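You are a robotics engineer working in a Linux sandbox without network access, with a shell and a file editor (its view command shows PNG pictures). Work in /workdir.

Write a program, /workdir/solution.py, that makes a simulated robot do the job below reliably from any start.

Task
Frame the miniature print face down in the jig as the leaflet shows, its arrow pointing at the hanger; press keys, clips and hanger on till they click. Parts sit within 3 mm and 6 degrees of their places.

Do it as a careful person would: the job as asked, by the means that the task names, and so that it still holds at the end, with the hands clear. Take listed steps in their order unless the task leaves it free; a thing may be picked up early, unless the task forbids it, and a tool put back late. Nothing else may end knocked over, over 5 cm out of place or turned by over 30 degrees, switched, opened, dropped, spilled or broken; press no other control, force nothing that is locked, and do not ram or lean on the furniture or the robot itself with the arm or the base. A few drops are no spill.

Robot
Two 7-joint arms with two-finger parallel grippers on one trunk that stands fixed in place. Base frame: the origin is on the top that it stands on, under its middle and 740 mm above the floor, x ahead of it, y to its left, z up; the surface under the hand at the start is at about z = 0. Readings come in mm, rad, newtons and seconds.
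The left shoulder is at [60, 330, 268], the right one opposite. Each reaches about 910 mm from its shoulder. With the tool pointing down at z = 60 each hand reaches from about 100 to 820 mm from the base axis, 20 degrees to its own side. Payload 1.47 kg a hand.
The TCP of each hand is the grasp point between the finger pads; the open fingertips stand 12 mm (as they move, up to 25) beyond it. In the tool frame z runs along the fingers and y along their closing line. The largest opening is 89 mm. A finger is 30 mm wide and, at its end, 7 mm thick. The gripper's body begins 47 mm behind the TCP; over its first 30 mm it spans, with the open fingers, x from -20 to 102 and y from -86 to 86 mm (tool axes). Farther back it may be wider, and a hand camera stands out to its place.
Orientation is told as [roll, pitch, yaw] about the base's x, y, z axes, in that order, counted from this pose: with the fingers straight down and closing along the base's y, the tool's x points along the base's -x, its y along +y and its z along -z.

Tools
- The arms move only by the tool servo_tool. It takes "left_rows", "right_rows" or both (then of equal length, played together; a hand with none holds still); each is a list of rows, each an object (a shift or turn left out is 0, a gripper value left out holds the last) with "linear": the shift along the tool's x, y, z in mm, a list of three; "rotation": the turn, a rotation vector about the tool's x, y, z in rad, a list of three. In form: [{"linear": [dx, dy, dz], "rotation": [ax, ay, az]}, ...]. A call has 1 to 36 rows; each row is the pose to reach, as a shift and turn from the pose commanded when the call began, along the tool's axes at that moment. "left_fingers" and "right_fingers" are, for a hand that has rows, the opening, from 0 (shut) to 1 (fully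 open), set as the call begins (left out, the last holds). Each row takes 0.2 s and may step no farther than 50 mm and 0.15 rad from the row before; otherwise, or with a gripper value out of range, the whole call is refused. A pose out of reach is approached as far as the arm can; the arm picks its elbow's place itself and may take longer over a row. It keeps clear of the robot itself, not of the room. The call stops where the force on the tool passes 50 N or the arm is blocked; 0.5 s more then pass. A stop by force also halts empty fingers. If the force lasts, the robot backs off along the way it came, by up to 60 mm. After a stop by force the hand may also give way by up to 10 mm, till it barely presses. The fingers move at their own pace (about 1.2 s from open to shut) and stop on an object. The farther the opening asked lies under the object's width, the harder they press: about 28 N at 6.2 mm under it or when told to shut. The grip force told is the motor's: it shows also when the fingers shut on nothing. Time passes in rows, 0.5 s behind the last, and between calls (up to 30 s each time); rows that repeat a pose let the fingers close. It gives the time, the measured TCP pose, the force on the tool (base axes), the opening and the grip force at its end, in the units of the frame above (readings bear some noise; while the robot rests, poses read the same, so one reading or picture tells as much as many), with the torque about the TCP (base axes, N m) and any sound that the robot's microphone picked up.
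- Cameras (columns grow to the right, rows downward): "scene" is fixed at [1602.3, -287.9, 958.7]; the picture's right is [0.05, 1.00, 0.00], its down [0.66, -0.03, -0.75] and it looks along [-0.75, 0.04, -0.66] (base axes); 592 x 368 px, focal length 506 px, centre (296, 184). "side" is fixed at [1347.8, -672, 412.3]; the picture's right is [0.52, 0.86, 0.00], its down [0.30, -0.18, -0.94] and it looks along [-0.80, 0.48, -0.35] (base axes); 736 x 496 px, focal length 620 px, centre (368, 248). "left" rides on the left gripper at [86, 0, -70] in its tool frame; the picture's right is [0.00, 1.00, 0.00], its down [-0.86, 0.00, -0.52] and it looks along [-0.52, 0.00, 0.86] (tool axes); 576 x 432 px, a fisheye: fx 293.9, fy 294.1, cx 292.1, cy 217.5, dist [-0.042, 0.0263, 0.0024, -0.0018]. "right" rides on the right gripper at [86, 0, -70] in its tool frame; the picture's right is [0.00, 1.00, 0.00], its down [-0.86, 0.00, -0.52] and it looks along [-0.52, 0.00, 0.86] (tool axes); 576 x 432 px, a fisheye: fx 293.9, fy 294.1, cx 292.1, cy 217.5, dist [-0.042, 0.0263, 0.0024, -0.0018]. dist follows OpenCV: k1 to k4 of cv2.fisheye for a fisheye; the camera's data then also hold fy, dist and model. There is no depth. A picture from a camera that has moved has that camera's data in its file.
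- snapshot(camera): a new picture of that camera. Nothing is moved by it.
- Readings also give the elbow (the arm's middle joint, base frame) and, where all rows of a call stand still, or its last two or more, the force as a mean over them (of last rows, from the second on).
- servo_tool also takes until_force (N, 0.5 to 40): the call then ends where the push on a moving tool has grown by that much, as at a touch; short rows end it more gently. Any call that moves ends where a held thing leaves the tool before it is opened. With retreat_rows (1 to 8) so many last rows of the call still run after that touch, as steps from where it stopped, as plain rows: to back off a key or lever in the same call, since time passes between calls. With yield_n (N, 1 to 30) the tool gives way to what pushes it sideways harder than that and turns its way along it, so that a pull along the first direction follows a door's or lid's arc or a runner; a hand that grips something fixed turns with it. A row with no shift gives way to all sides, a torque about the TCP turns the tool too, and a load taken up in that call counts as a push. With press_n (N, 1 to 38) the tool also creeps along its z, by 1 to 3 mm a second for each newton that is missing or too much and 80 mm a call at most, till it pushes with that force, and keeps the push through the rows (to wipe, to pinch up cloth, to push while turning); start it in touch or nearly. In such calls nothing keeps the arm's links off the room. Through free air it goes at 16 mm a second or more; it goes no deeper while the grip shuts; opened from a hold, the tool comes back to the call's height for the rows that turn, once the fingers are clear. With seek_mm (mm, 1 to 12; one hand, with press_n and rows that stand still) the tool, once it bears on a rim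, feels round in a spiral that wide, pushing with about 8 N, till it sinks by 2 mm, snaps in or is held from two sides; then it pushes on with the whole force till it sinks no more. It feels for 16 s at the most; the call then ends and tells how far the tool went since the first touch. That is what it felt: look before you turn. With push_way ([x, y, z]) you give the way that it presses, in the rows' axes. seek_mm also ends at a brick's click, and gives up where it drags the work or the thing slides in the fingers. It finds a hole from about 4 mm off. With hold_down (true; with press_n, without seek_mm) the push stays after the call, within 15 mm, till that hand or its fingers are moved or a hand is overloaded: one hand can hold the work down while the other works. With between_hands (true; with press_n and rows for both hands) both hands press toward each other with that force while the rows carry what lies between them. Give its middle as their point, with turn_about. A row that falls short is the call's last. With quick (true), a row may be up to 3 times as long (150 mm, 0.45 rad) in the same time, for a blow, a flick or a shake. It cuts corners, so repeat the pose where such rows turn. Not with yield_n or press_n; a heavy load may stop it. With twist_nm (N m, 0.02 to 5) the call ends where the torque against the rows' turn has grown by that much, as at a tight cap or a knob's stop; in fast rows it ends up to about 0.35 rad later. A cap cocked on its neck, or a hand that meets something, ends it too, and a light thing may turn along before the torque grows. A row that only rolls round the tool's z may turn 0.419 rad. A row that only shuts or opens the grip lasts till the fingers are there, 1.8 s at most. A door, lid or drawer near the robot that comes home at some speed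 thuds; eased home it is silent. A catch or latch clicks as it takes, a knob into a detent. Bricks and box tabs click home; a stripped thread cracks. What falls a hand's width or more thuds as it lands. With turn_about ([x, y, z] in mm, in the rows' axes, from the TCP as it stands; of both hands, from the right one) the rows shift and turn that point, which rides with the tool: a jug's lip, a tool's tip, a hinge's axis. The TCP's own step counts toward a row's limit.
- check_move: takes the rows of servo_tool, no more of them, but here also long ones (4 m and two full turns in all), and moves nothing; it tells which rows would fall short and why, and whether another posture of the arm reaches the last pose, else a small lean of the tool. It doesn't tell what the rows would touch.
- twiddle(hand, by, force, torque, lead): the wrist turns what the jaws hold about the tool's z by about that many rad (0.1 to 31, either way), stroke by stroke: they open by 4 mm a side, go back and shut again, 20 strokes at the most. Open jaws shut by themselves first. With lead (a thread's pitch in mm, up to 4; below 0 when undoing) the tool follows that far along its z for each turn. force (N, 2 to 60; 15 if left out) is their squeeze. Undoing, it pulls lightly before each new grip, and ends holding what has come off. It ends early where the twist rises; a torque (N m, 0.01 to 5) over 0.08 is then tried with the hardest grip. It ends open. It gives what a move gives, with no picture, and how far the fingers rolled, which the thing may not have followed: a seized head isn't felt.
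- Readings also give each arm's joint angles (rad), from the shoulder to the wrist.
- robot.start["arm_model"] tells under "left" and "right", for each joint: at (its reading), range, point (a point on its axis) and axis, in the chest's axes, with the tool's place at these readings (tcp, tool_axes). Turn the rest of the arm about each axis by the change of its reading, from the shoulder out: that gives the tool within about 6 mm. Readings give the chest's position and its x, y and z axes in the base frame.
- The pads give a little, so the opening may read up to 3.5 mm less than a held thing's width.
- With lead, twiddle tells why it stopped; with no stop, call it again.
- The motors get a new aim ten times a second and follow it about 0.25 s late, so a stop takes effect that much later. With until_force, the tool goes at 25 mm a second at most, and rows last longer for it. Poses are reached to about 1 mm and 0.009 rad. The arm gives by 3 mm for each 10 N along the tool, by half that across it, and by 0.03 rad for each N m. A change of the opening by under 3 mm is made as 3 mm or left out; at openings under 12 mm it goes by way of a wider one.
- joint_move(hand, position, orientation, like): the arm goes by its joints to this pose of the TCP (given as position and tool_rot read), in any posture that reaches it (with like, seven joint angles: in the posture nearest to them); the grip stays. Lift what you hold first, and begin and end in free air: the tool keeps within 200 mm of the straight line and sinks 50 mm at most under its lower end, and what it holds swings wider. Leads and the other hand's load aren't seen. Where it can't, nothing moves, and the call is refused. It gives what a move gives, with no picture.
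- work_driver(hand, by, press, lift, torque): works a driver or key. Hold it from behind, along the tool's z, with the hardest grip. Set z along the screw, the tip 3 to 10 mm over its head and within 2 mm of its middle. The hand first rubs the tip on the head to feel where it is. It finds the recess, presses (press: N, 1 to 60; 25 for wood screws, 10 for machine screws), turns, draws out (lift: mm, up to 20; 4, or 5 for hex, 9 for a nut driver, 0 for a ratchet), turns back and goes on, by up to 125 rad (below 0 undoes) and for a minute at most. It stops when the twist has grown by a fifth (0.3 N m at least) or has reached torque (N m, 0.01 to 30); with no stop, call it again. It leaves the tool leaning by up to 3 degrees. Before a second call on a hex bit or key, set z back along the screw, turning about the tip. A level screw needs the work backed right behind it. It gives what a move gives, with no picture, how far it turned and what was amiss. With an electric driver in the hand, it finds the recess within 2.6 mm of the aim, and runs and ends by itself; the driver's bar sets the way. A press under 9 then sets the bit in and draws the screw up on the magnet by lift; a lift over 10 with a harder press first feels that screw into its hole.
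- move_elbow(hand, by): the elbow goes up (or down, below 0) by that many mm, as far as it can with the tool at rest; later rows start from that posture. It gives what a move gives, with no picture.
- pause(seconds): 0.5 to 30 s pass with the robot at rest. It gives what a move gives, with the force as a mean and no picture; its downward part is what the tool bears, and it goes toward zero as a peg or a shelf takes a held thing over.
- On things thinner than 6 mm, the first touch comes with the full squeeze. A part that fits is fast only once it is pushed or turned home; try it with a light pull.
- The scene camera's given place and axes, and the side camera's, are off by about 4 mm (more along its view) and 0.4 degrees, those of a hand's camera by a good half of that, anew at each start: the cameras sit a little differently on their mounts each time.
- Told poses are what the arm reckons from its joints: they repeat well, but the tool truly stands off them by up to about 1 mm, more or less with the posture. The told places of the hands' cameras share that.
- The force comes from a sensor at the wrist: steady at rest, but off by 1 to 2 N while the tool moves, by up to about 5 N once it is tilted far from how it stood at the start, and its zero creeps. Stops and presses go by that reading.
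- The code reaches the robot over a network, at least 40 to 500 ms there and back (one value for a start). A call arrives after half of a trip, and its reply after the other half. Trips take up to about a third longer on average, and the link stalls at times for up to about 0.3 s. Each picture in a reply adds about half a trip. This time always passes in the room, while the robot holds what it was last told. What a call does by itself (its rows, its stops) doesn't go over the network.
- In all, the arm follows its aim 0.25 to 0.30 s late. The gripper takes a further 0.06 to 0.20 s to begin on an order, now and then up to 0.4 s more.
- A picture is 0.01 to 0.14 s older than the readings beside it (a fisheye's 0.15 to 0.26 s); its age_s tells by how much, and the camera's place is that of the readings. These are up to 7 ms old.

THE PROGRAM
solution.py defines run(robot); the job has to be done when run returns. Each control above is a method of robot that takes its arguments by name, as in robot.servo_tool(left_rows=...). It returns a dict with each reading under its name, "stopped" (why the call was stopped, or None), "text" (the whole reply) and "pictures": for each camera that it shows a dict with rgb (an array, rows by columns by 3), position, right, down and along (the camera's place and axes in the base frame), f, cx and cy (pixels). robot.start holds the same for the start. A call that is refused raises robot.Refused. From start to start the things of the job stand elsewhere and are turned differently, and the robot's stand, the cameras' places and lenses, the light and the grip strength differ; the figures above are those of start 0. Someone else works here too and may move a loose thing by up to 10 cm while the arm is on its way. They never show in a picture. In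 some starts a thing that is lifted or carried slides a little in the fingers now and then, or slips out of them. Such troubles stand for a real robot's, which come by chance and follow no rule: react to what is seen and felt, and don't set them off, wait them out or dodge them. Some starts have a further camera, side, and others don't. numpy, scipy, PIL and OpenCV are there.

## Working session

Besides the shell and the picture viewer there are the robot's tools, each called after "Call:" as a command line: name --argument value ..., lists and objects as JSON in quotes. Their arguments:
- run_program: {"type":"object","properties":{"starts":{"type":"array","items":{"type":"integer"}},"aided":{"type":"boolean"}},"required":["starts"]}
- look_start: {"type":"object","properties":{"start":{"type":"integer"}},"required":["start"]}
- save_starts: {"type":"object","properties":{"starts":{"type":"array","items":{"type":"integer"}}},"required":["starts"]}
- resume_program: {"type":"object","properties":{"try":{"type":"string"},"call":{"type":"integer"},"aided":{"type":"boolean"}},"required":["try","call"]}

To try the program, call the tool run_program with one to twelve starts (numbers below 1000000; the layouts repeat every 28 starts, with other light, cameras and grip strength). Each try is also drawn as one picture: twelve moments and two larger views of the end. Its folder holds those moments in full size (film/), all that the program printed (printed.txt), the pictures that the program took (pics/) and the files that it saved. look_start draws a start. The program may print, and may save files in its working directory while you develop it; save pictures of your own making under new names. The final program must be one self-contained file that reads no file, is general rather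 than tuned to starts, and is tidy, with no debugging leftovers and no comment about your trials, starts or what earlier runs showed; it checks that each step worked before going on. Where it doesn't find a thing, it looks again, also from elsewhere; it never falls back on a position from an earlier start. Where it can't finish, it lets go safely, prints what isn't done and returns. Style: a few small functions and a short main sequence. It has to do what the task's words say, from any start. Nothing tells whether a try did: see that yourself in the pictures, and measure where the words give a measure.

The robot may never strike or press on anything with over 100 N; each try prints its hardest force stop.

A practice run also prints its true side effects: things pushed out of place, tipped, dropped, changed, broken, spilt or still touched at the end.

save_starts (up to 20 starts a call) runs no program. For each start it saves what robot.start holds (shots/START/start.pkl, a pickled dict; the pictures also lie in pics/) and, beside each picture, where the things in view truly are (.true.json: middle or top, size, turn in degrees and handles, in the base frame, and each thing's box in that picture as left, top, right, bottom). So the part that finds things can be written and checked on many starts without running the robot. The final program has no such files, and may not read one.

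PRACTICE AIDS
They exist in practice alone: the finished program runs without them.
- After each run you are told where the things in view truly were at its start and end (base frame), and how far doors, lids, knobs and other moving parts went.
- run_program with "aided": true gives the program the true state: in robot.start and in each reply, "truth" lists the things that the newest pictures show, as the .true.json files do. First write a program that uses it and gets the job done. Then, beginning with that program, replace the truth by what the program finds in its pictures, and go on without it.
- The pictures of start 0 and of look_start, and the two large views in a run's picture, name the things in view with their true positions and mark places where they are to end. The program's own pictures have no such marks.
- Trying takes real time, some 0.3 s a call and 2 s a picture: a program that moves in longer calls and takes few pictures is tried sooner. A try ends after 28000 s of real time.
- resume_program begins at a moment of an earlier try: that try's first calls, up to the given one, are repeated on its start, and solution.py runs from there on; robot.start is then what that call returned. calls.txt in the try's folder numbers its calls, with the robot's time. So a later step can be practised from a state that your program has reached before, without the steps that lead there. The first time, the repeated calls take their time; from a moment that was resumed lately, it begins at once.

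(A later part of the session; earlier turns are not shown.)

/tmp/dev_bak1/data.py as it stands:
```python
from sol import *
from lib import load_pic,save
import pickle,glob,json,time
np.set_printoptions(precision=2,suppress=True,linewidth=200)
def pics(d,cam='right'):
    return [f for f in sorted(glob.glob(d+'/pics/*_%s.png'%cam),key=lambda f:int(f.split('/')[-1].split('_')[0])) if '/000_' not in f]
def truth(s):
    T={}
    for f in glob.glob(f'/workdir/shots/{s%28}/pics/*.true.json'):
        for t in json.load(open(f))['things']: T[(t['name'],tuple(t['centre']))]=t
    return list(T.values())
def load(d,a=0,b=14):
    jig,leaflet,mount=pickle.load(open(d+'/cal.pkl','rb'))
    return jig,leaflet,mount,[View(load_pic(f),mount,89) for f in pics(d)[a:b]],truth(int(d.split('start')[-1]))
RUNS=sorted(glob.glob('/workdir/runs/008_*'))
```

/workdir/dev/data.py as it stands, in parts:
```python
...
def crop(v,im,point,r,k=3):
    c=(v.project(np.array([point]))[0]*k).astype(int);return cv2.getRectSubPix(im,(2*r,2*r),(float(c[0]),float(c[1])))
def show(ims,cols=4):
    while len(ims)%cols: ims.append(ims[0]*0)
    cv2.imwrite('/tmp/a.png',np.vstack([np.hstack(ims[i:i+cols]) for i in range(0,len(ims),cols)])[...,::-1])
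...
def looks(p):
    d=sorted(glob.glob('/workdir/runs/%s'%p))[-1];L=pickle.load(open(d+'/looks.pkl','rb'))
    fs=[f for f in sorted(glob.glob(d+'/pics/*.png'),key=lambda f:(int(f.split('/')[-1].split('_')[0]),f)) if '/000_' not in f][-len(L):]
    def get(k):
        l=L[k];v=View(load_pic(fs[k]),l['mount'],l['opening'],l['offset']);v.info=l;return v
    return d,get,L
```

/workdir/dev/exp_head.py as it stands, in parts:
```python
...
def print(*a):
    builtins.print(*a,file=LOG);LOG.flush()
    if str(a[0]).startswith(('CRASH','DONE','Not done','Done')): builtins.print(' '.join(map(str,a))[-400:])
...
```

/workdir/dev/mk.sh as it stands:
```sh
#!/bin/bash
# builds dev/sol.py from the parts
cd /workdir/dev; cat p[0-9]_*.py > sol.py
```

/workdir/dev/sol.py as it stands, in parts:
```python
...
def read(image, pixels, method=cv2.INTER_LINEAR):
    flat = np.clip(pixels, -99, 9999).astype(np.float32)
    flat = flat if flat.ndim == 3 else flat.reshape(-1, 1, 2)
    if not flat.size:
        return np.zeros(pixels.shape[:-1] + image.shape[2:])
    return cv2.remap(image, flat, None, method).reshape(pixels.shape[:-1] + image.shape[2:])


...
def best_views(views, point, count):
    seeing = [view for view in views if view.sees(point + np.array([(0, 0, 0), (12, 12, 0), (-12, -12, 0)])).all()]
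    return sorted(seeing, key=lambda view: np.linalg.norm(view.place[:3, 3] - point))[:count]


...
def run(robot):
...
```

```bash
cd /workdir/dev; cat p8_steps.py p9_main.py; cat mkexp.py e_steps.py
```

```text
# ---------------------------------------------------------------- bringing parts to their seats

FRAME_TOP = BOARD_Z + PLATE_H + RAIL_H


def line_up(bench, held, seats, gap):
    """Brings the held part over the handiest seat, by pictures that show it together with the frame. Returns that seat."""
    arm, kind, origin = held.arm, held.part.kind, bench.jig
    if kind in RAILS + (KEY,):
        guide = merged(bench.frame_parts(RAILS if kind is KEY else RAILS + (PLATE,)), origin)
    else:
        guide = merged([Part(Kind("frame", FRAME, None), raised(origin, PLATE_H))], origin)
    seat = inv(origin) @ min(seats, key=lambda seat: awkwardness(arm, held.hand_for(seat)))
    arm.travel(held.hand_for(raised(origin @ seat, gap + 4)), gap + 4)
    for tries in range(5):
        held.check()
        view = arm.look()
        if not held.locate(view):
            raise Trouble("the %s has slipped in the fingers" % kind.name)
        place = view.hand @ held.in_hand
        base = fit([view], guide, origin, (2.5, 2.5, 0.5, 0, 0, 0.012), [(kind.shape, place)])
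        origin = base.place
        miss = six_of(inv(raised(origin @ seat, gap)) @ place)
        print('  line', '%.2f/%d' % (base.support, base.count), 'base', six_of(inv(bench.jig) @ origin)[[0, 1, 2, 5]] * [1, 1, 1, 57], 'miss', miss * [1, 1, 1, 57, 57, 57])
        if base.support < 0.5:
            raise Trouble("the frame is not as it was left")
        if tries == 4 or (tries and max(abs(miss[0]), abs(miss[1]) + abs(miss[5]) * kind.shape.radius / 2) < 0.4):
            break
        arm.correct(held.hand_for(raised(origin @ seat, gap)))
    return origin @ seat


def lay_rail(bench, kind, seat):
    """Lowers the rail past its neighbours' mitres, then between the jig's corners."""
    held = take(bench, kind, [seat])
    arm, goal = held.arm, line_up(bench, held, [seat], RAIL_H + 5)
    arm.glide(held.hand_for(goal @ pose(0, -2, RAIL_H + 3)))
    arm.touch_down(10)
    for x, y in ((0, 0.9), (1.3, 1.3), (-1.3, 1.3), (0, 2.2), (2.4, 1.3), (-2.4, 1.3)):
        arm.glide(held.hand_for(goal @ pose(x, y, 11)), speed=60, hold=1)
        arm.touch_down(12.5)
        print('  lower', x, y, held.height_over(goal), six_of(inv(goal) @ held.place())[:2])
        if held.height_over(goal) < 2:
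            break
    else:
        raise Trouble("the rail doesn't go into the jig")
    arm.glide(held.hand_for(goal @ pose(0, -0.5)), speed=20, hold=1)
    held.release()


def put_on(bench, kind, seat):
    """Lowers a key into its pocket, or a clip or the hanger onto the pins, feeling round where it meets a rim."""
    seats = [seat] if kind is CLIP else either_way(seat)
    held = take(bench, kind, seats)
    arm, goal = held.arm, line_up(bench, held, seats, kind.shape.height + 4 if kind is KEY else 10)
    lowest = max(arm.hand[2, 3] - held.height_over(goal), FRAME_TOP + tip_depth(held.width))
    arm.touch_down(arm.hand[2, 3] - lowest + 1)
    print('  down', arm.hand[2, 3] - lowest, six_of(inv(goal) @ held.place())[:2])
    if arm.hand[2, 3] > lowest + 2.2:
        arm.press(6)
    if arm.hand[2, 3] > lowest + 2.2:
        arm.glide(arm.goal, hold=5, press_n=8, seek_mm=3)
        print('  seek', arm.hand[2, 3] - lowest, six_of(inv(goal) @ held.place())[:2], arm.stopped)
        arm.press(6)
    if arm.hand[2, 3] > lowest + 2.2 and not arm.clicks:
        raise Trouble("the %s doesn't go into its place" % kind.name)
    held.release()


TAKING = grip_at(-20, 0, -3.0, 55)
OVER, HANGING = pose(z=2, roll=np.pi), pose(pitch=np.pi / 2)


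def meeting_place(bench, given):
    """Where the hands can meet with most room: the print stands upright there, its face toward the left hand."""
    places = [pose(x, y, z, turn) @ frame((0, 0, 0), np.c_[(0, 0, 1), (1, 0, 0), (0, 1, 0)])
              for x, y, z, turn in product((380, 440), (0, 60), (170, 220), (0, -0.4))]
    return max(places, key=lambda place: min(bench.left.room(given.hand_for(place)), bench.right.room(place @ OVER @ TAKING.hand),
                                             bench.right.room(place @ OVER @ raised(TAKING.hand, 70))))


def swing_up(arm, hand):
    """Goes to a pose with the fingers level, by way of one with the fingers down."""
    arm.travel(hand @ pose(z=40) @ HANGING)
    if not arm.glide(hand, hold=2):
        raise Trouble("the %s arm was stopped on its way" % arm.side)
    print('  swung', arm.joints, arm.clearance(arm.joints), six_of(inv(hand) @ arm.hand))


def turn_print_over(bench):
    """The left hand lifts the print and offers its back to the right hand."""
    left, right = bench.left, bench.right
    given = take(bench, FACE_UP)
    if given.in_hand[0, 0] < 0:
        given.in_hand = given.in_hand @ pose(yaw=np.pi)
    place = meeting_place(bench, given)
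    print('  meet', place[:3, 3])
    swing_up(left, given.hand_for(place))
    given.check()
    place = place @ OVER
    swing_up(right, place @ raised(TAKING.hand, 70))
    for gap in (30, 0):
        seen = fit([right.look()], PRINT.shape, place, (6, 5, 5, 0.03, 0.03, 0.03))
        print('  offered %.2f' % seen.support, six_of(inv(place) @ seen.place) * [1, 1, 1, 57, 57, 57])
        if seen.support < 0.45:
            raise Trouble("the print is not in the left hand")
        place = seen.place
        right.glide(place @ raised(TAKING.hand, gap), speed=50, opening=67, hold=3)
    shut_on(right, PRINT, 55)
    held = Held(right, Part(PRINT, place), inv(right.hand) @ place, 55)
    held.check()
    given.release(7)
    left.glide(left.goal @ pose(z=70))
    left.glide(left.goal @ pose(z=60) @ HANGING)
    left.travel(LEFT_PARK, floor=100)
    right.glide(right.goal @ HANGING)
    print('  after', left.joints, right.joints)
    return held


def lay_sheet(bench, kind, seat):
    """Lowers a sheet into the frame as far as the fingers go. The print's arrow and the backing's pins point the same way."""
    seats = either_way(seat)
    face_up = kind is PRINT and not any(part.kind is PRINT for part in bench.loose)
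    held = turn_print_over(bench) if face_up else take(bench, kind, seats)
    if kind in (PRINT, BACKING):
        held.check()
        view = held.arm.look()
        if kind is PRINT and shows_picture(view, view.hand @ held.in_hand):
            raise Trouble("the print is face up")
        held.in_hand, seats = inv(view.hand) @ top_end(kind, view, view.hand @ held.in_hand), [seat]
    arm, goal = held.arm, line_up(bench, held, seats, FRAME_TOP - seat[2, 3] + 4)
    arm.touch_down(arm.hand[2, 3] - tip_depth(held.width) - FRAME_TOP + 1)
    print('  lower', arm.hand[2, 3] - tip_depth(held.width) - FRAME_TOP, six_of(inv(goal) @ held.place())[:2])
    held.release(3)


# ---------------------------------------------------------------- seating and checking them

def back_off(arm):
    """Raises the empty hand straight up from the frame and opens it."""
    arm.glide(pose(*arm.goal[:2, 3], FRAME_TOP + 55, yaw_of(arm.goal)))
    arm.glide(raised(arm.goal, 15), opening=FULL_OPEN, hold=7)


def inspect(bench, kind, seat):
    """Backs off and checks that a part lies in its seat. Returns its pose."""
    back_off(bench.right)
    others = [(other.kind.shape, other.place) for other in bench.frame_parts(RAILS)]
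    spread = (3, 3, 2, 0.02, 0.02, 0.4 if kind is CLIP else 3 / kind.shape.radius)
    view = bench.right.look()
    found = fit([view], kind.shape, seat, spread, others)
    if kind is KEY:
        dark = read(key_colour(*tints(view, bench.jig)), view.project(footprint(Part(KEY, raised(seat, KEY.shape.height)), 1.0)))
        print('  dark', dark.mean())
        found.support *= dark.mean() > 0.4
    miss = six_of(inv(seat) @ found.place)
    print('  result', kind.name, '%.2f/%d' % (found.support, found.count), miss * [1, 1, 1, 57, 57, 57])
    if found.support < 0.5 or abs(miss[:3]).max() > (2.5 if kind in RAILS else 4):
        raise Trouble("the %s is not in its place" % kind.name)
    return found.place


def press_home(bench, kind, seat):
    """Presses on a key, a clip or the hanger with the shut fingertips till it clicks."""
    arm = bench.right
    top = pose(*seat[:2, 3], seat[2, 3] + kind.shape.height + tip_depth(0), yaw_of(arm.goal))
    for aside in (0, 2, -2):
        if arm.clicks:
            break
        arm.shift(z=top[2, 3] + 14 - arm.hand[2, 3])
        arm.glide(raised(top, 14) @ pose(y=aside), opening=0, hold=3 + int(arm.opening / 14))
        arm.touch_down(16)
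        print('  top', (arm.hand - top)[:3, 3])
        if (arm.hand - top)[2, 3] > (9 if kind is KEY else 5):
            raise Trouble("the %s stands too high to be pressed" % kind.name)
        arm.press(14, 22, 30, 38, 38)
    back_off(arm)
    if not arm.clicks:
        inspect(bench, kind, seat)
        bench.flaws.append("a %s didn't click" % kind.name)


def aim_clip(bench, seat, slack):
    """Turns a clip on its pin till its tongue points straight inward."""
    arm = bench.right
    for _ in range(3):
        place = inspect(bench, CLIP, seat)
        error = wrap(yaw_of(place) - yaw_of(seat))
        if abs(error) < slack:
            return True
        hand = pose(*place[:2, 3], seat[2, 3] + 5 + tip_depth(12), yaw_of(arm.goal) + error)
        arm.glide(raised(hand, 20), opening=20, hold=6)
        arm.glide(hand, speed=25, until_force=4, hold=1)
        shut_on(arm, CLIP, 12)
        arm.glide(arm.goal @ pose(yaw=-error), hold=3, twist_nm=0.4)
        print('  turned', error * 57, arm.stopped, arm.squeeze, arm.opening)
        arm.set_opening(20)
    return False


def fasten_clip(bench, kind, seat):
    aim_clip(bench, seat, 0.04)
    press_home(bench, kind, seat)
    if not aim_clip(bench, seat, 0.07):
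        bench.flaws.append("a clip may stand askew")


def lies_flat(bench, kind, seat):
    """Feels with the open fingers whether both ends of a sheet lie at its depth in the frame."""
    arm, top = bench.right, seat[2, 3] + kind.shape.prisms[0][2] + tip_depth(FULL_OPEN) - 0.9
    probe = min(either_way(pose(*seat[:2, 3], top, yaw_of(seat) + np.pi / 2)), key=lambda hand: awkwardness(arm, hand))
    back_off(arm)
    arm.travel(raised(probe, 25), 25, FRAME_TOP + 15)
    arm.touch_down(arm.hand[2, 3] - top + 4)
    gap = arm.hand[2, 3] - top - bench.depth_error
    print('  probe', gap, bench.depth_error)
    back_off(arm)
    if gap < (-2.2 if kind in (PANE, BACKING) else -1.1):
        raise Trouble("the %s is not in the frame" % kind.name)
    bench.depth_error += gap * (gap < 2.5)
    return gap < 2.5


def tuck_in(arm, seat):
    """Wipes along the frame's back toward the opening from all four sides, for a sheet that hangs on its rim."""
    for x, y, way in ((22, 28, np.pi / 2), (-22, -28, -np.pi / 2), (60.5, -20, 0), (-60.5, 20, np.pi)):
        rim = pose(*apply(seat, (x, y, 0))[:2], FRAME_TOP + tip_depth(0), yaw_of(seat) + way)
        hand = min(either_way(rim @ pose(21, yaw=np.pi / 2)), key=lambda hand: awkwardness(arm, hand))
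        wipe(arm, hand, -15.5 * rim[:3, 0], FRAME_TOP + 20)


def seat_sheet(bench, kind, seat):
    for _ in range(2):
        if lies_flat(bench, kind, seat):
            return
        bench.right.look()  # DEBUG
        tuck_in(bench.right, seat)
    if not lies_flat(bench, kind, seat):
        raise Trouble("the %s hangs on the frame's rim" % kind.name)


# ---------------------------------------------------------------- the job

TRIES_PER_STEP = 6
STEPS = ([(kind, seat, lay_rail, inspect) for kind, seat in RAIL_SEATS]
         + [(KEY, seat, put_on, press_home) for seat in KEY_SEATS]
         + [(kind, seat, lay_sheet, seat_sheet) for kind, seat in SHEET_SEATS.items()]
         + [(CLIP, seat, put_on, fasten_clip) for seat in CLIP_SEATS]
         + [(HANGER, HANGER_SEAT, put_on, press_home)])


def steps_left(bench):
    return [step for step in STEPS
            if not any(part.kind is step[0] and apart(part.place, bench.jig @ step[1]) < 1 for part in bench.fitted)]


def lost_over(arm, seat):
    """Whether the hand has just lost its part right over the seat, so that it may have fallen into place."""
    if not arm.held or arm.held.still_held():
        return False
    miss = inv(seat) @ arm.hand @ arm.held.in_hand
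    return np.hypot(*miss[:2, 3]) < 6 and miss[2, 3] < 40 and abs(yaw_of(miss @ miss)) < 0.2


def fit_part(bench, kind, seat, bring, finish):
    arm, seat = bench.right, bench.jig @ seat
    arm.clicks = 0
    try:
        bring(bench, kind, seat)
    except Trouble:
        if not lost_over(arm, seat):
            raise
        print('  lost over the seat')
        arm.held.release()
    bench.trails[kind].append(seat)
    finish(bench, kind, seat)
    bench.fitted.append(Part(kind, seat))


def let_go(bench):
    """Frees both hands: what they still hold is laid on the board."""
    for arm in (bench.left, bench.right):
        if arm.held and not arm.held.still_held():
            print('  lost at', arm.held.place()[:3, 3])
            bench.trails[arm.held.part.kind.family].append(arm.held.place())
            arm.load, arm.held = FINGERTIPS, None
        if tilt_of(arm.hand) > 1.2:
            arm.glide(arm.goal @ pose(z=60) @ HANGING)
        arm.shift(z=max(0, 110 - arm.hand[2, 3]))
    for arm in (bench.left, bench.right):
        if arm.held:
            put_down(bench, arm.held)
        arm.set_opening(FULL_OPEN)
        if arm is bench.left and apart(arm.hand, LEFT_PARK) > 20:
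            arm.travel(LEFT_PARK, floor=100)


def do_next_step(bench):
    """Fits one more part. After a mishap it frees the hands, looks over the board and tries again."""
    for attempt in range(TRIES_PER_STEP):
        try:
            if attempt:
                let_go(bench)
                tidy(bench)
            return fit_part(bench, *steps_left(bench)[0])
        except (Trouble, bench.robot.Refused) as trouble:
            print("TROUBLE %s" % trouble, bench.robot.n)  # DEBUG
            bench.right.look()  # DEBUG
            reason = trouble
    raise Trouble(reason)


def give_up(bench):
    """Leaves the hands empty and clear. What can't be brought to a free spot is set down right under the hand."""
    with suppress(Trouble, bench.robot.Refused):
        let_go(bench)
    for arm in (bench.left, bench.right):
        if arm.held:
            arm.touch_down(arm.hand[2, 3])
            arm.held.release()
            arm.shift(z=80)


def run(robot):
    bench = Bench(robot)
    try:
        bench.find_place()
        bench.survey()
        while steps_left(bench):
            do_next_step(bench)
    except (Trouble, robot.Refused) as trouble:
        bench.flaws.append("%s, so these are not fitted: %s" % (trouble, ", ".join(step[0].name for step in steps_left(bench))))
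        if bench.fitted:
            give_up(bench)
    for flaw in bench.flaws:
        print("Not done: " + flaw)
import sys,pickle,base64,subprocess,glob,numpy as np
# usage: mkexp.py body.py [run:step] [NAME=value ...]
subprocess.run(['sh','/workdir/dev/mk.sh'],cwd='/workdir/dev')
s=open('/workdir/dev/sol.py').read()+open('/workdir/dev/exp_head.py').read()+'STATE=None;RESURVEY=0;LAST=99\n'
for a in sys.argv[2:]:
    if '=' in a: s+=a+'\n';continue
    r,n=a.split(':');d=sorted(glob.glob('/workdir/runs/%s'%r))[-1];st=pickle.load(open(d+'/s%s.pkl'%n,'rb'));print('resume',d.split('/')[-1],'at call',st['call'])
    s+='import base64\nSTATE=pickle.loads(base64.b64decode(%r))\n'%base64.b64encode(pickle.dumps(st))
open('/workdir/solution.py','w').write(s+open(sys.argv[1]).read())
FAULTS=globals().get('FAULTS',0);PLAN={};NOW=[0]
def drop(held,why):
    a=held.arm;w=a.opening;print('FAULT',why,held.part.kind.name,np.round(apply(inv(B.jig),(a.hand@held.in_hand)[:3,3])))
    a.set_opening(w+16);a.set_opening(max(w-7,0));raise Trouble('dropped')
_line=line_up
def line_up(b,held,seats,gap):
    f=PLAN.pop(NOW[0],None);a=held.arm
    if f=='lift': drop(held,f)
    if f=='transit':
        p=a.hand@held.in_hand;u=RNG.uniform(.3,.95);q=pose(*(p[:2,3]*(1-u)+u*seats[0][:2,3]),SAFE_Z+8,yaw_of(p)+RNG.uniform(-.6,.6))
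        a.travel(held.hand_for(q));drop(held,f)
    if f=='edge':
        p=a.hand@held.in_hand;U=np.linspace(0,1,50)[:,None];Q=p[:2,3]*(1-U)+U*seats[0][:2,3];J=abs(apply(inv(b.jig),np.c_[Q,0*U]))[:,:2]
        i=np.argmax((J<np.array([106.7,74.1])+RNG.uniform(-12,25)*min(1,held.part.kind.shape.radius/40)).all(1))
        a.travel(held.hand_for(pose(*Q[i],SAFE_Z+2,yaw_of(p)+U[i,0]*wrap(yaw_of(seats[0])-yaw_of(p),np.pi))));drop(held,f)
    if f=='topple': a.travel(raised(tipping_pose(b,held),25+RNG.uniform(0,30)),25);drop(held,f)
    g=_line(b,held,seats,gap)
    if f=='line': a.shift(*RNG.uniform(-2,2,2),4,hold=1);drop(held,f)
    if f=='offset':
        m=pose(*(RNG.uniform(1.2,3.5,2)*RNG.choice([-1,1],2)*RNG.permutation([1,RNG.choice([0,1])])));print('FAULT offset',m[:2,3]);a.correct(held.hand_for(raised(g@m,gap)))
    if f in('turn','snapped'):
        print('FAULT',f);a.correct(held.hand_for(raised(g@pose(yaw=RNG.choice([-.16,.16])),gap)));SKIP[:]=[1]*(f=='snapped')
    return g
SKIP=[];_aim=aim_clip
def aim_clip(b,seat,slack):
    if SKIP: SKIP.pop();return
    return _aim(b,seat,slack)
_swing=swing_up
def swing_up(arm,hand):
    _swing(arm,hand)
    if PLAN.get(NOW[0])=='hand' and arm.held: PLAN.pop(NOW[0]);drop(arm.held,'hand')
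def run(robot):
    global B,RNG
    RNG=np.random.default_rng(int(abs(np.sum(robot.start['pictures']['scene']['position']))*100)+FAULTS)
    if FAULTS:
        c=lambda x:x[RNG.integers(len(x))]
        PLAN[c([0,1,2,3])]=c(['lift','transit','transit','line']);PLAN[c([4,5,6,7])]=c(['transit','line','topple'])
        s=RNG.permutation([8,9,10,11])
        for k in s[:2]: PLAN[int(k)]=c(['lift','transit','transit','transit','line']+['hand']*3*int(k==10))
        s=RNG.permutation([12,13,14,15]);PLAN[int(s[0])]=c(['snapped','','']);PLAN[c([int(s[1]),16])]=c(['transit','line','topple'])
        if FAULTS>=10:
            PLAN.clear()
            for k in(c([0,1,2,3]),8,9,10,11,c([12,13,14,15]),16): PLAN[k]='edge'
            PLAN[c([4,5,6,7])]=c(['line','line','edge'])
        print('PLAN',PLAN)
    robot=Counted(robot,STATE['call'] if STATE else 0)
    try:
        if STATE: b=restore(robot,STATE)
        else: b=Bench(robot);b.find_place()
        B=b
        if not STATE or RESURVEY: b.survey()
        while steps_left(b):
            n=NOW[0]=[s is steps_left(b)[0] for s in STEPS].index(True)
            if n>LAST: break
            dump(b,'s%d'%n);print('STEP',n,STEPS[n][0].name,'call',robot.n)
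            do_next_step(b)
    except Trouble as e: print('Not done',e)
    except Exception as e: print('CRASH',traceback.format_exc())
    dump(b,'s99')
    try:
        if steps_left(b): give_up(b)
    except Exception as e: print('CRASH',traceback.format_exc())
    print('DONE',len(b.fitted)-1,b.flaws)
```

```bash
cd /workdir/dev; cat > mkfinal.py <<'EOF'
import subprocess,re,ast
subprocess.run(['sh','/workdir/dev/mk.sh'],cwd='/workdir/dev')
out=[l for l in open('/workdir/dev/sol.py') if not l.strip().startswith("print('") and not l.rstrip().endswith('# DEBUG')]
s=''.join(out);t=ast.parse(s)
names=[n.name for n in ast.walk(t) if isinstance(n,(ast.FunctionDef,ast.ClassDef))]+[x.id for n in t.body if isinstance(n,ast.Assign) for tg in n.targets for x in ast.walk(tg) if isinstance(x,ast.Name)]
for n in set(names):
    if len(re.findall(r'\b%s\b'%n,s))<2 and not n.startswith('__') and n!='run': print('unused',n)
open('/workdir/solution.py','w').write(s);print(len(out),'lines; longest',max(map(len,out)))
EOF
python3 mkfinal.py; python3 -m pyflakes /workdir/solution.py 2>&1 | head; cat exp_head.py data.py looks.py ed.py; ls /workdir/runs | tail -12; ls /workdir/runs/034_start2
```

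```text
1803 lines; longest 147
python3.13: No module named pyflakes

import pickle,copy,traceback,builtins
np.set_printoptions(precision=2,suppress=True,linewidth=200)
LOG=open('log.txt','w');LOOKS=[];SHORT=[]
def print(*a):
    builtins.print(*a,file=LOG);LOG.flush()
    if str(a[0]).startswith(('CRASH','DONE','Not done','Done')): builtins.print(' '.join(map(str,a))[-400:])
_note=Arm._note
def _n2(s,r):
    _note(s,r)
    x=[l[:130] for l in s.text.split('\n') if not l.startswith(('time_s','left_','right_','chest','right joints','left joints','hardest','stops so','the right tool went')) and 'as much as was asked' not in l and 'it sank and bears' not in l]
    if x and r is not s.robot.start: print('   !!',x)
Arm._note=_n2
_look=Arm.look
def _l2(s):
    v=_look(s);h=s.held
    LOOKS.append(dict(side=s.side,call=s.robot.n,mount=s.mount,opening=s.opening,offset=np.mean(s.offsets,0),kind=h and h.part.kind.name,in_hand=h and h.in_hand,lens={k:x for k,x in v.lens.items() if k!='rgb'}))
    pickle.dump(LOOKS,open('looks.pkl','wb'));print('   #%d'%(len(LOOKS)-1))
    return v
Arm.look=_l2
class Counted:
    def __init__(s,r,n=0): s.r,s.n,s.start,s.Refused=r,n,r.start,r.Refused
    def __getattr__(s,k):
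        def f(**a):
            out=getattr(s.r,k)(**a);s.n+=1;return out
        return f
def dump(b,name):
    arms={a.side:{k:v for k,v in vars(a).items() if k not in('robot','held')} for a in(b.right,b.left)}
    pickle.dump(dict(jig=b.jig,arms=arms,call=b.right.robot.n,depth_error=b.depth_error,**{k:[(p.kind.name,p.place) for p in getattr(b,k)] for k in('loose','fitted','rests')}),open(name+'.pkl','wb'))
def restore(robot,d):
    K={k.name:k for k in list(KIT)+[PLATE,REST,FACE_UP]+sum(FALLEN.values(),[])};b=Bench.__new__(Bench);b.surveys=1;b.flaws=[];b.trails={k:[] for k in KIT};b.robot=robot;b.depth_error=d.get('depth_error',0.);b.jig=np.array(d['jig'])
    for s in('right','left'):
        a=Arm.__new__(Arm);a.clicks=0;vars(a).update(copy.deepcopy(d['arms'][s]));a.robot=robot;a.held=None;setattr(b,s,a)
        if abs(a.joints-robot.start[s+'_joint angles']).max()>.01: a._note(robot.start);a.goal=a.hand
    for k in('loose','fitted','rests'): setattr(b,k,[Part(K[n],np.array(p)) for n,p in d.get(k,[])])
    return b
from sol import *
from lib import load_pic,save
import pickle,glob,json,time,sys
np.set_printoptions(precision=2,suppress=True,linewidth=200)
S=np.array([1,1,1,57.3,57.3,57.3])
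def rundir(p): return (glob.glob('/workdir/runs/'+p) or sorted(glob.glob('/workdir/runs/%s*'%p)))[-1]
def pics(d,cam='right'):
    return [f for f in sorted(glob.glob(d+'/pics/*_%s.png'%cam),key=lambda f:int(f.split('/')[-1].split('_')[0])) if '/000_' not in f]
def truth(s):
    T={}
    for f in glob.glob(f'/workdir/shots/{s%28}/pics/*.true.json'):
        for t in json.load(open(f))['things']: T[(t['name'],tuple(t['centre']))]=t
    return list(T.values())
K={k.name:k for k in list(KIT)+[PLATE,FACE_UP]+sum(FALLEN.values(),[])}
def state(d,n=0):
    st=pickle.load(open(d+'/s%d.pkl'%n,'rb'));b=Bench.__new__(Bench);b.jig=st['jig']
    b.loose=[Part(K[n],p) for n,p in st['loose']];b.fitted=[Part(K[n],p) for n,p in st['fitted']];b.st=st;b.rests=[Part(REST,p) for n,p in st.get('rests',[])];b.trails={k:[] for k in KIT};b.surveys=0;return b
def view(d,b,f,opening=89,side='right'):
    a=b.st['arms'][side];return View(load_pic(f),a['mount'],opening,np.mean(a['offsets'],0))
def load(p,a=4,z=14):
    d=rundir(p)
    if glob.glob(d+'/cal.pkl'):
        jig,leaflet,mount=pickle.load(open(d+'/cal.pkl','rb'));b=Bench.__new__(Bench);b.jig=jig;b.loose=[];b.fitted=[Part(PLATE,jig)]
        return b,[View(load_pic(f),mount,89) for f in pics(d)[a:z]]
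    b=state(d);return b,[view(d,b,f) for f in pics(d)[a:z]]
def draw(v,shape,place,im=None,k=3,col=(255,0,0)):
    if im is None: im=cv2.resize(v.rgb.astype(np.uint8),None,fx=k,fy=k,interpolation=cv2.INTER_CUBIC)
    e=shape.seen_edges(apply(inv(place),v.place[:3,3]))
    for p in v.project(apply(place,e[:,:3])): cv2.circle(im,tuple(int(x) for x in (p+.5)*k),1,col,-1)
    return im
def crop(v,im,point,r,k=3):
    c=(v.project(np.array([point]))[0]*k).astype(int);return cv2.getRectSubPix(im,(2*r,2*r),(float(c[0]),float(c[1])))
def show(ims,cols=4):
    while len(ims)%cols: ims.append(ims[0]*0)
    cv2.imwrite('/tmp/a.png',np.vstack([np.hstack(ims[i:i+cols]) for i in range(0,len(ims),cols)])[...,::-1])
def arms(b):
    import copy
    for s in('right','left'):
        a=Arm.__new__(Arm);vars(a).update(copy.deepcopy(b.st['arms'][s]));a.held=None;setattr(b,s,a)
    return b
K['rest']=REST
def looks(p):
    d=sorted(glob.glob('/workdir/runs/%s'%p))[-1];L=pickle.load(open(d+'/looks.pkl','rb'))
    fs=[f for f in sorted(glob.glob(d+'/pics/*.png'),key=lambda f:(int(f.split('/')[-1].split('_')[0]),f)) if '/000_' not in f][-len(L):]
    def get(k):
        l=L[k];v=View(load_pic(fs[k]),l['mount'],l['opening'],l['offset']);v.info=l;return v
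    return d,get,L
import sys,glob,cv2,pickle,numpy as np
# usage: looks.py run k1,k2,... [cols] [scale]   (k as in log.txt)
d=sorted(glob.glob('/workdir/runs/%s'%sys.argv[1]))[-1]
def look_files(d):
    L=pickle.load(open(d+'/looks.pkl','rb'))
    fs=[f for f in sorted(glob.glob(d+'/pics/*.png'),key=lambda f:(int(f.split('/')[-1].split('_')[0]),f)) if '/000_' not in f]
    return fs[len(fs)-len(L):],L
fs,L=look_files(d)
ks=[int(k) for k in sys.argv[2].split(',')];c=int(sys.argv[3]) if len(sys.argv)>3 else 3;s=float(sys.argv[4]) if len(sys.argv)>4 else .85
ims=[]
for k in ks:
    im=cv2.resize(cv2.imread(fs[k]),None,fx=s,fy=s,interpolation=cv2.INTER_AREA if s<1 else cv2.INTER_CUBIC);cv2.putText(im,'#%d'%k,(3,14),0,.5,(0,0,255),2);ims.append(im)
while len(ims)%c: ims.append(ims[0]*0)
cv2.imwrite('/tmp/a.png',np.vstack([np.hstack(ims[i:i+c]) for i in range(0,len(ims),c)]));print(len(fs),len(L))
def sub(f,a,b,n=1):
    s=open(f).read();assert a in s,(f,a);open(f,'w').write(s.replace(a,b) if n==0 else s.replace(a,b,n))
def swap(f,start,end,new):
    s=open(f).read();a=s.index(start);b=s.index(end,a+1) if end else len(s);open(f,'w').write(s[:a]+new+s[b:])
032_start11
032_start19
032_start2
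033_start19
034_start1
034_start12
034_start19
034_start2
034_start21
034_start23
034_start5
034_start6
calls.txt
film
film.png
log.txt
looks.pkl
pics
printed.txt
s0.pkl
s1.pkl
s2.pkl
s3.pkl
s4.pkl
s5.pkl
s6.pkl
s7.pkl
s8.pkl
s99.pkl
solution.py
```

```bash
cd /workdir/dev; cat f.sh; for s in 2 1 12 23; do echo "== $s"; awk '/STEP 8/,0' ../runs/034_start$s/log.txt | grep -v '^   !!' | tr '\n' ' ' | sed 's/   #/#/g; s/  */ /g' | cut -c1-1500; echo; done
```

```text
grep -v '^  \(held\|line\|rail\)' | tr '\n' '~' | sed -E 's/~   #([0-9]+)(~   #[0-9]+)*~   #([0-9]+)/ #\1-\3/g; s/~   #/ #/g' | tr '~' '\n' | sed -E 's/^survey.*missing/survey missing/' | cut -c1-170
== 2
STEP 8 pane call 508 #112 pick pane support 0.87 [-0.42 0.13 -0.15 0. ] cost 0.0 tilt 0.0 width 55 twist -0.007 grip 54.8 17.5 [0.17 0.03 0.05] twist -0.005 #113 held 0.85 [ 0.12 0.01 0.07 -0. -0.02 -0.04] 0.79 [ 0.28 0.25 -1.4 0. -2.34 -0.37] FAULT edge pane [-47. -89. 59.] TROUBLE dropped 522 #114 lost at [ 560.26 -359. 67.63] #115 #116 #117 #118 #119 #120 #121 #122 #123 #124 gone [] survey backing:0.50 mat:0.78 face-up :0.56 hanger:0.75 clip:0.63 clip:0.61 clip:0.58 clip:0.82 pane:0.37 missing [] nudge pane 15.856713783493328 [ 557.52 -362.21 15.82] [52.51 29.04 0. ] wipe [52.72 28.85 8.3 ] [52.51 29.04 0. ] None #125 #126 #127 #128 #129 #130 #131 #132 #133 #134 gone [] survey backing:0.50 mat:0.78 face-up :0.56 hanger:0.75 clip:0.63 clip:0.61 clip:0.58 clip:0.82 pane:0.28 missing [] #135 pick clip support 0.92 [ 0.08 -0.26 0.01 0.02] cost 0.0 tilt 0.0 width 12 twist -0.497 grip 12.5 28.0 [-0.19 0.37 0.19] twist -0.457 #136 held 0.74 [ 0.42 0.06 -0.07 0. -0.16 0.03] 0.74 [ 0.35 0.05 -0.04 0. -0.21 0.06] spot 2.3169040514978594 put down [ 91. -132.] -0.16580554471667597 #137 #138 #139 #140 #141 #142 #143 #144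 #145 #146 gone [] survey backing:0.50 mat:0.78 face-up :0.56 hanger:0.75 clip:0.61 clip:0.58 clip:0.82 pane:0.28 clip:0.63 missing [] nudge pane 22.65618934519533 [ 592.98 -344.99 9. ] [30.98 16.29 0. ] wipe [10.56 5.42 1.3 ] [30.98 16.29 0. ] stopped in row 5 (right hand): the force on the tool changed by as much as was asked; the commanded pose now lies on the row's 

== 1
STEP 8 pane call 402 #91 pick pane support 0.84 [ 0.07 -1.04 -0.28 0. ] cost 0.0 tilt 0.0 width 55 twist -0.009 grip 54.9 18.0 [0.26 0.29 0.28] twist -0.007 #92 held 0.84 [-0.09 0.02 -0.02 -0. 0.51 0.25] 0.83 [-0.1 0.02 -0.04 -0. 0.56 0.25] FAULT edge pane [-33. -62. 59.] TROUBLE dropped 416 #93 lost at [ 550.79 -328.17 68.16] #94 #95 #96 #97 #98 #99 #100 #101 #102 #103 gone [] survey backing:0.63 mat:0.76 hanger:0.70 clip:0.61 clip:0.59 clip:0.57 clip:0.50 face-up :0.29 pane:0.40 missing [] nudge pane 20.83054808377906 [ 576.35 -349.71 19.23] [ -3.05 -59.92 0. ] wipe [ -2.18 -59.73 0. ] [ -3.05 -59.92 0. ] None #104 #105 #106 #107 #108 #109 #110 #111 #112 #113 gone [] survey backing:0.63 mat:0.76 hanger:0.70 clip:0.61 clip:0.59 clip:0.57 clip:0.50 face-up :0.29 pane:0.23 missing [] nudge pane 22.6328931175163 [ 568.92 -372.18 9.59] [-15.49 -31.39 0. ] wipe [-14.29 -30.58 0.2 ] [-15.49 -31.39 0. ] None #114 #115 #116 #117 #118 #119 #120 #121 #122 #123 gone ['block', 'block'] survey backing:0.63 mat:0.76 hanger:0.70 clip:0.61 clip:0.59 clip:0.57 clip:0.50 face-up :0.29 pane:0.23 missing [] nudge pane 22.547551316937 [ 567.36 -374.47 12.67] [-15.68 -31.29 0. ] wipe [-14.44 -30.33 -0.1 ] [-15.68 -31.29 0. ] None #124 #125 #126 #127 #128 #129 #130 #131 #132 #133 gone [] survey backing:0.63 mat:0.76 hanger:0.70 clip:0.61 clip:0.59 clip:0.57 clip:0.50 face-up :0.29 pane:0.23 missing [] nudge pane 23.231281394081446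 [ 567.03 -374.43 9. ] [ -8.99 -17.87 0. ] wipe [ -8.17 -17.38 0.2 ]

== 12
STEP 8 pane call 635 #153 pick pane support 0.82 [ 0.64 -0.49 0.02 -0. ] cost 0.0 tilt 0.0 width 55 twist -0.003 grip 54.7 18.1 [-0.12 -0.35 -0.12] twist -0.002 #154 held 0.80 [-0.76 0.12 -0.07 0. 0.4 0.23] 0.79 [-0.75 0.12 -0.12 0. 0.44 0.24] FAULT edge pane [-36. -68. 59.] TROUBLE dropped 649 #155 lost at [ 517.3 -299.56 67.66] #156 #157 #158 #159 #160 #161 #162 #163 #164 #165 gone [] survey mat:0.72 face-up :0.52 hanger:0.54 clip:0.57 clip:0.54 clip:0.46 clip:0.43 backing:0.56 pane:0.48 missing [] #166 pick clip support 0.79 [ 0.37 -0.83 -0.06 0.02] cost 1.8 tilt 0.5 width 12 twist -0.005 grip 12.2 28.1 [-0.24 -0.23 -0.03] twist -0.084 #167 held 0.82 [-0.29 -0.27 -0.1 0.54 1.75 0.13] 0.86 [-0.33 -0.45 -1.22 0.83 0.85 0.07] spot 0.388357059430902 put down [ 43. -177.] -0.22761109728567952 #168 #169 #170 #171 #172 #173 #174 #175 #176 #177 gone [] survey mat:0.72 face-up :0.52 hanger:0.54 clip:0.57 clip:0.54 clip:0.43 backing:0.56 pane:0.48 clip:0.46 missing [] nudge pane 26.2 [ 554.38 -331.98 14.18] [19.38 4.93 0. ] wipe [19.92 5.18 -0.1 ] [19.38 4.93 0. ] None #178 #179 #180 #181 #182 #183 #184 #185 #186 #187 gone [] survey mat:0.72 face-up :0.52 hanger:0.54 clip:0.57 clip:0.54 clip:0.43 backing:0.56 clip:0.46 pane:0.49 missing [] nudge pane 26.2 [ 566.75 -322.26 15.12] [17.13 10.32 0. ] wipe [17.63 10.71 0.1 ] [17.13 10.32 0. ] None #188 #189 #190 #191 #192 #193 #194 #195 #196 #197 gone [] survey mat:0.72 face-up :0.52 hanger:0.54 clip:0.57 clip:0.54 clip:0.43 backing:0.56

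== 23
STEP 8 pane call 530 #122 pick pane support 0.93 [-0.64 -0.2 -0.32 0. ] cost 0.0 tilt 0.0 width 55 twist -0.007 grip 54.8 17.6 [ 0.33 0.3 -0.08] twist -0.005 #123 held 0.89 [ 0.37 -0.13 0.31 -0. 0.08 0.36] 0.92 [ 0.28 0.03 -0.18 -0. 0.56 0.53] FAULT edge pane [-37. -71. 59.] TROUBLE dropped 544 #124 lost at [ 554.98 -338. 67.49] #125 #126 #127 #128 #129 #130 #131 #132 #133 #134 gone [] survey backing:0.65 mat:0.75 face-up :0.55 clip:0.62 clip:0.61 clip:0.60 clip:0.58 pane:0.42 missing ['hanger'] nudge pane 19.288210202352122 [ 569.64 -356.23 12.34] [52.13 29.71 0. ] wipe [51.85 29.76 6.6 ] [52.13 29.71 0. ] None #135 #136 #137 #138 #139 #140 #141 #142 #143 #144 gone [] survey backing:0.65 mat:0.75 face-up :0.55 clip:0.62 clip:0.61 clip:0.60 clip:0.58 pane:0.30 missing ['hanger'] nudge pane 23.409273173362628 [ 577.45 -360.25 9. ] [52.82 28.46 0. ] wipe [53.3 27.15 1.4 ] [52.82 28.46 0. ] None #145 #146 #147 #148 #149 #150 #151 #152 #153 #154 gone [] survey backing:0.65 mat:0.75 face-up :0.55 clip:0.62 clip:0.61 clip:0.60 clip:0.58 pane:0.28 missing ['hanger'] nudge pane 23.34977394471094 [ 578.6 -359.27 9. ] [52.82 28.46 0. ] wipe [6.06 2.58 1.5 ] [52.82 28.46 0. ] stopped in row 4 (right hand): the force on the tool changed by as much as was asked; the commanded pose now lies on the row's line, as far along as the tool got #155 #156 #157 #158 #159 #160 #161 #162 #163 #164 gone [] survey backing:0.65 mat:0.75 face-up :0.55 clip:0.62 clip:0.61 clip:0.60 clip:0.58 pane:0.25 mis
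```

```bash
cd /workdir/dev; cat > t.py <<'EOF'
from data import *
ims=[]
for s,k0,pt in ((2,114,(560,-359,15)),(1,93,(560,-345,15)),(12,155,(540,-320,15)),(23,124,(565,-350,15)),(5,None,None),(6,None,None),(19,None,None)):
    d,get,L=looks('034_start%d'%s)
    if k0 is None:
        t=open(d+'/log.txt').read();t=t[t.index('FAULT edge pane'):];import re
        k0=int(re.search(r'#(\d+)',t).group(1));pt=[float(x) for x in re.search(r'lost at \[(.*?)\]',t).group(1).split()];pt[2]=15
    vs=[get(k) for k in range(k0+1,k0+11)]
    for v in best_views(vs,np.array(pt,float),2):
        im=cv2.resize(v.rgb.astype(np.uint8),None,fx=1.5,fy=1.5,interpolation=cv2.INTER_CUBIC);im=crop(v,im,pt,170,1.5);cv2.putText(im,str(s),(3,14),0,.5,(255,0,0),2);ims.append(im)
show(ims,4)
EOF
python3 t.py
```

```text
(no output)
```

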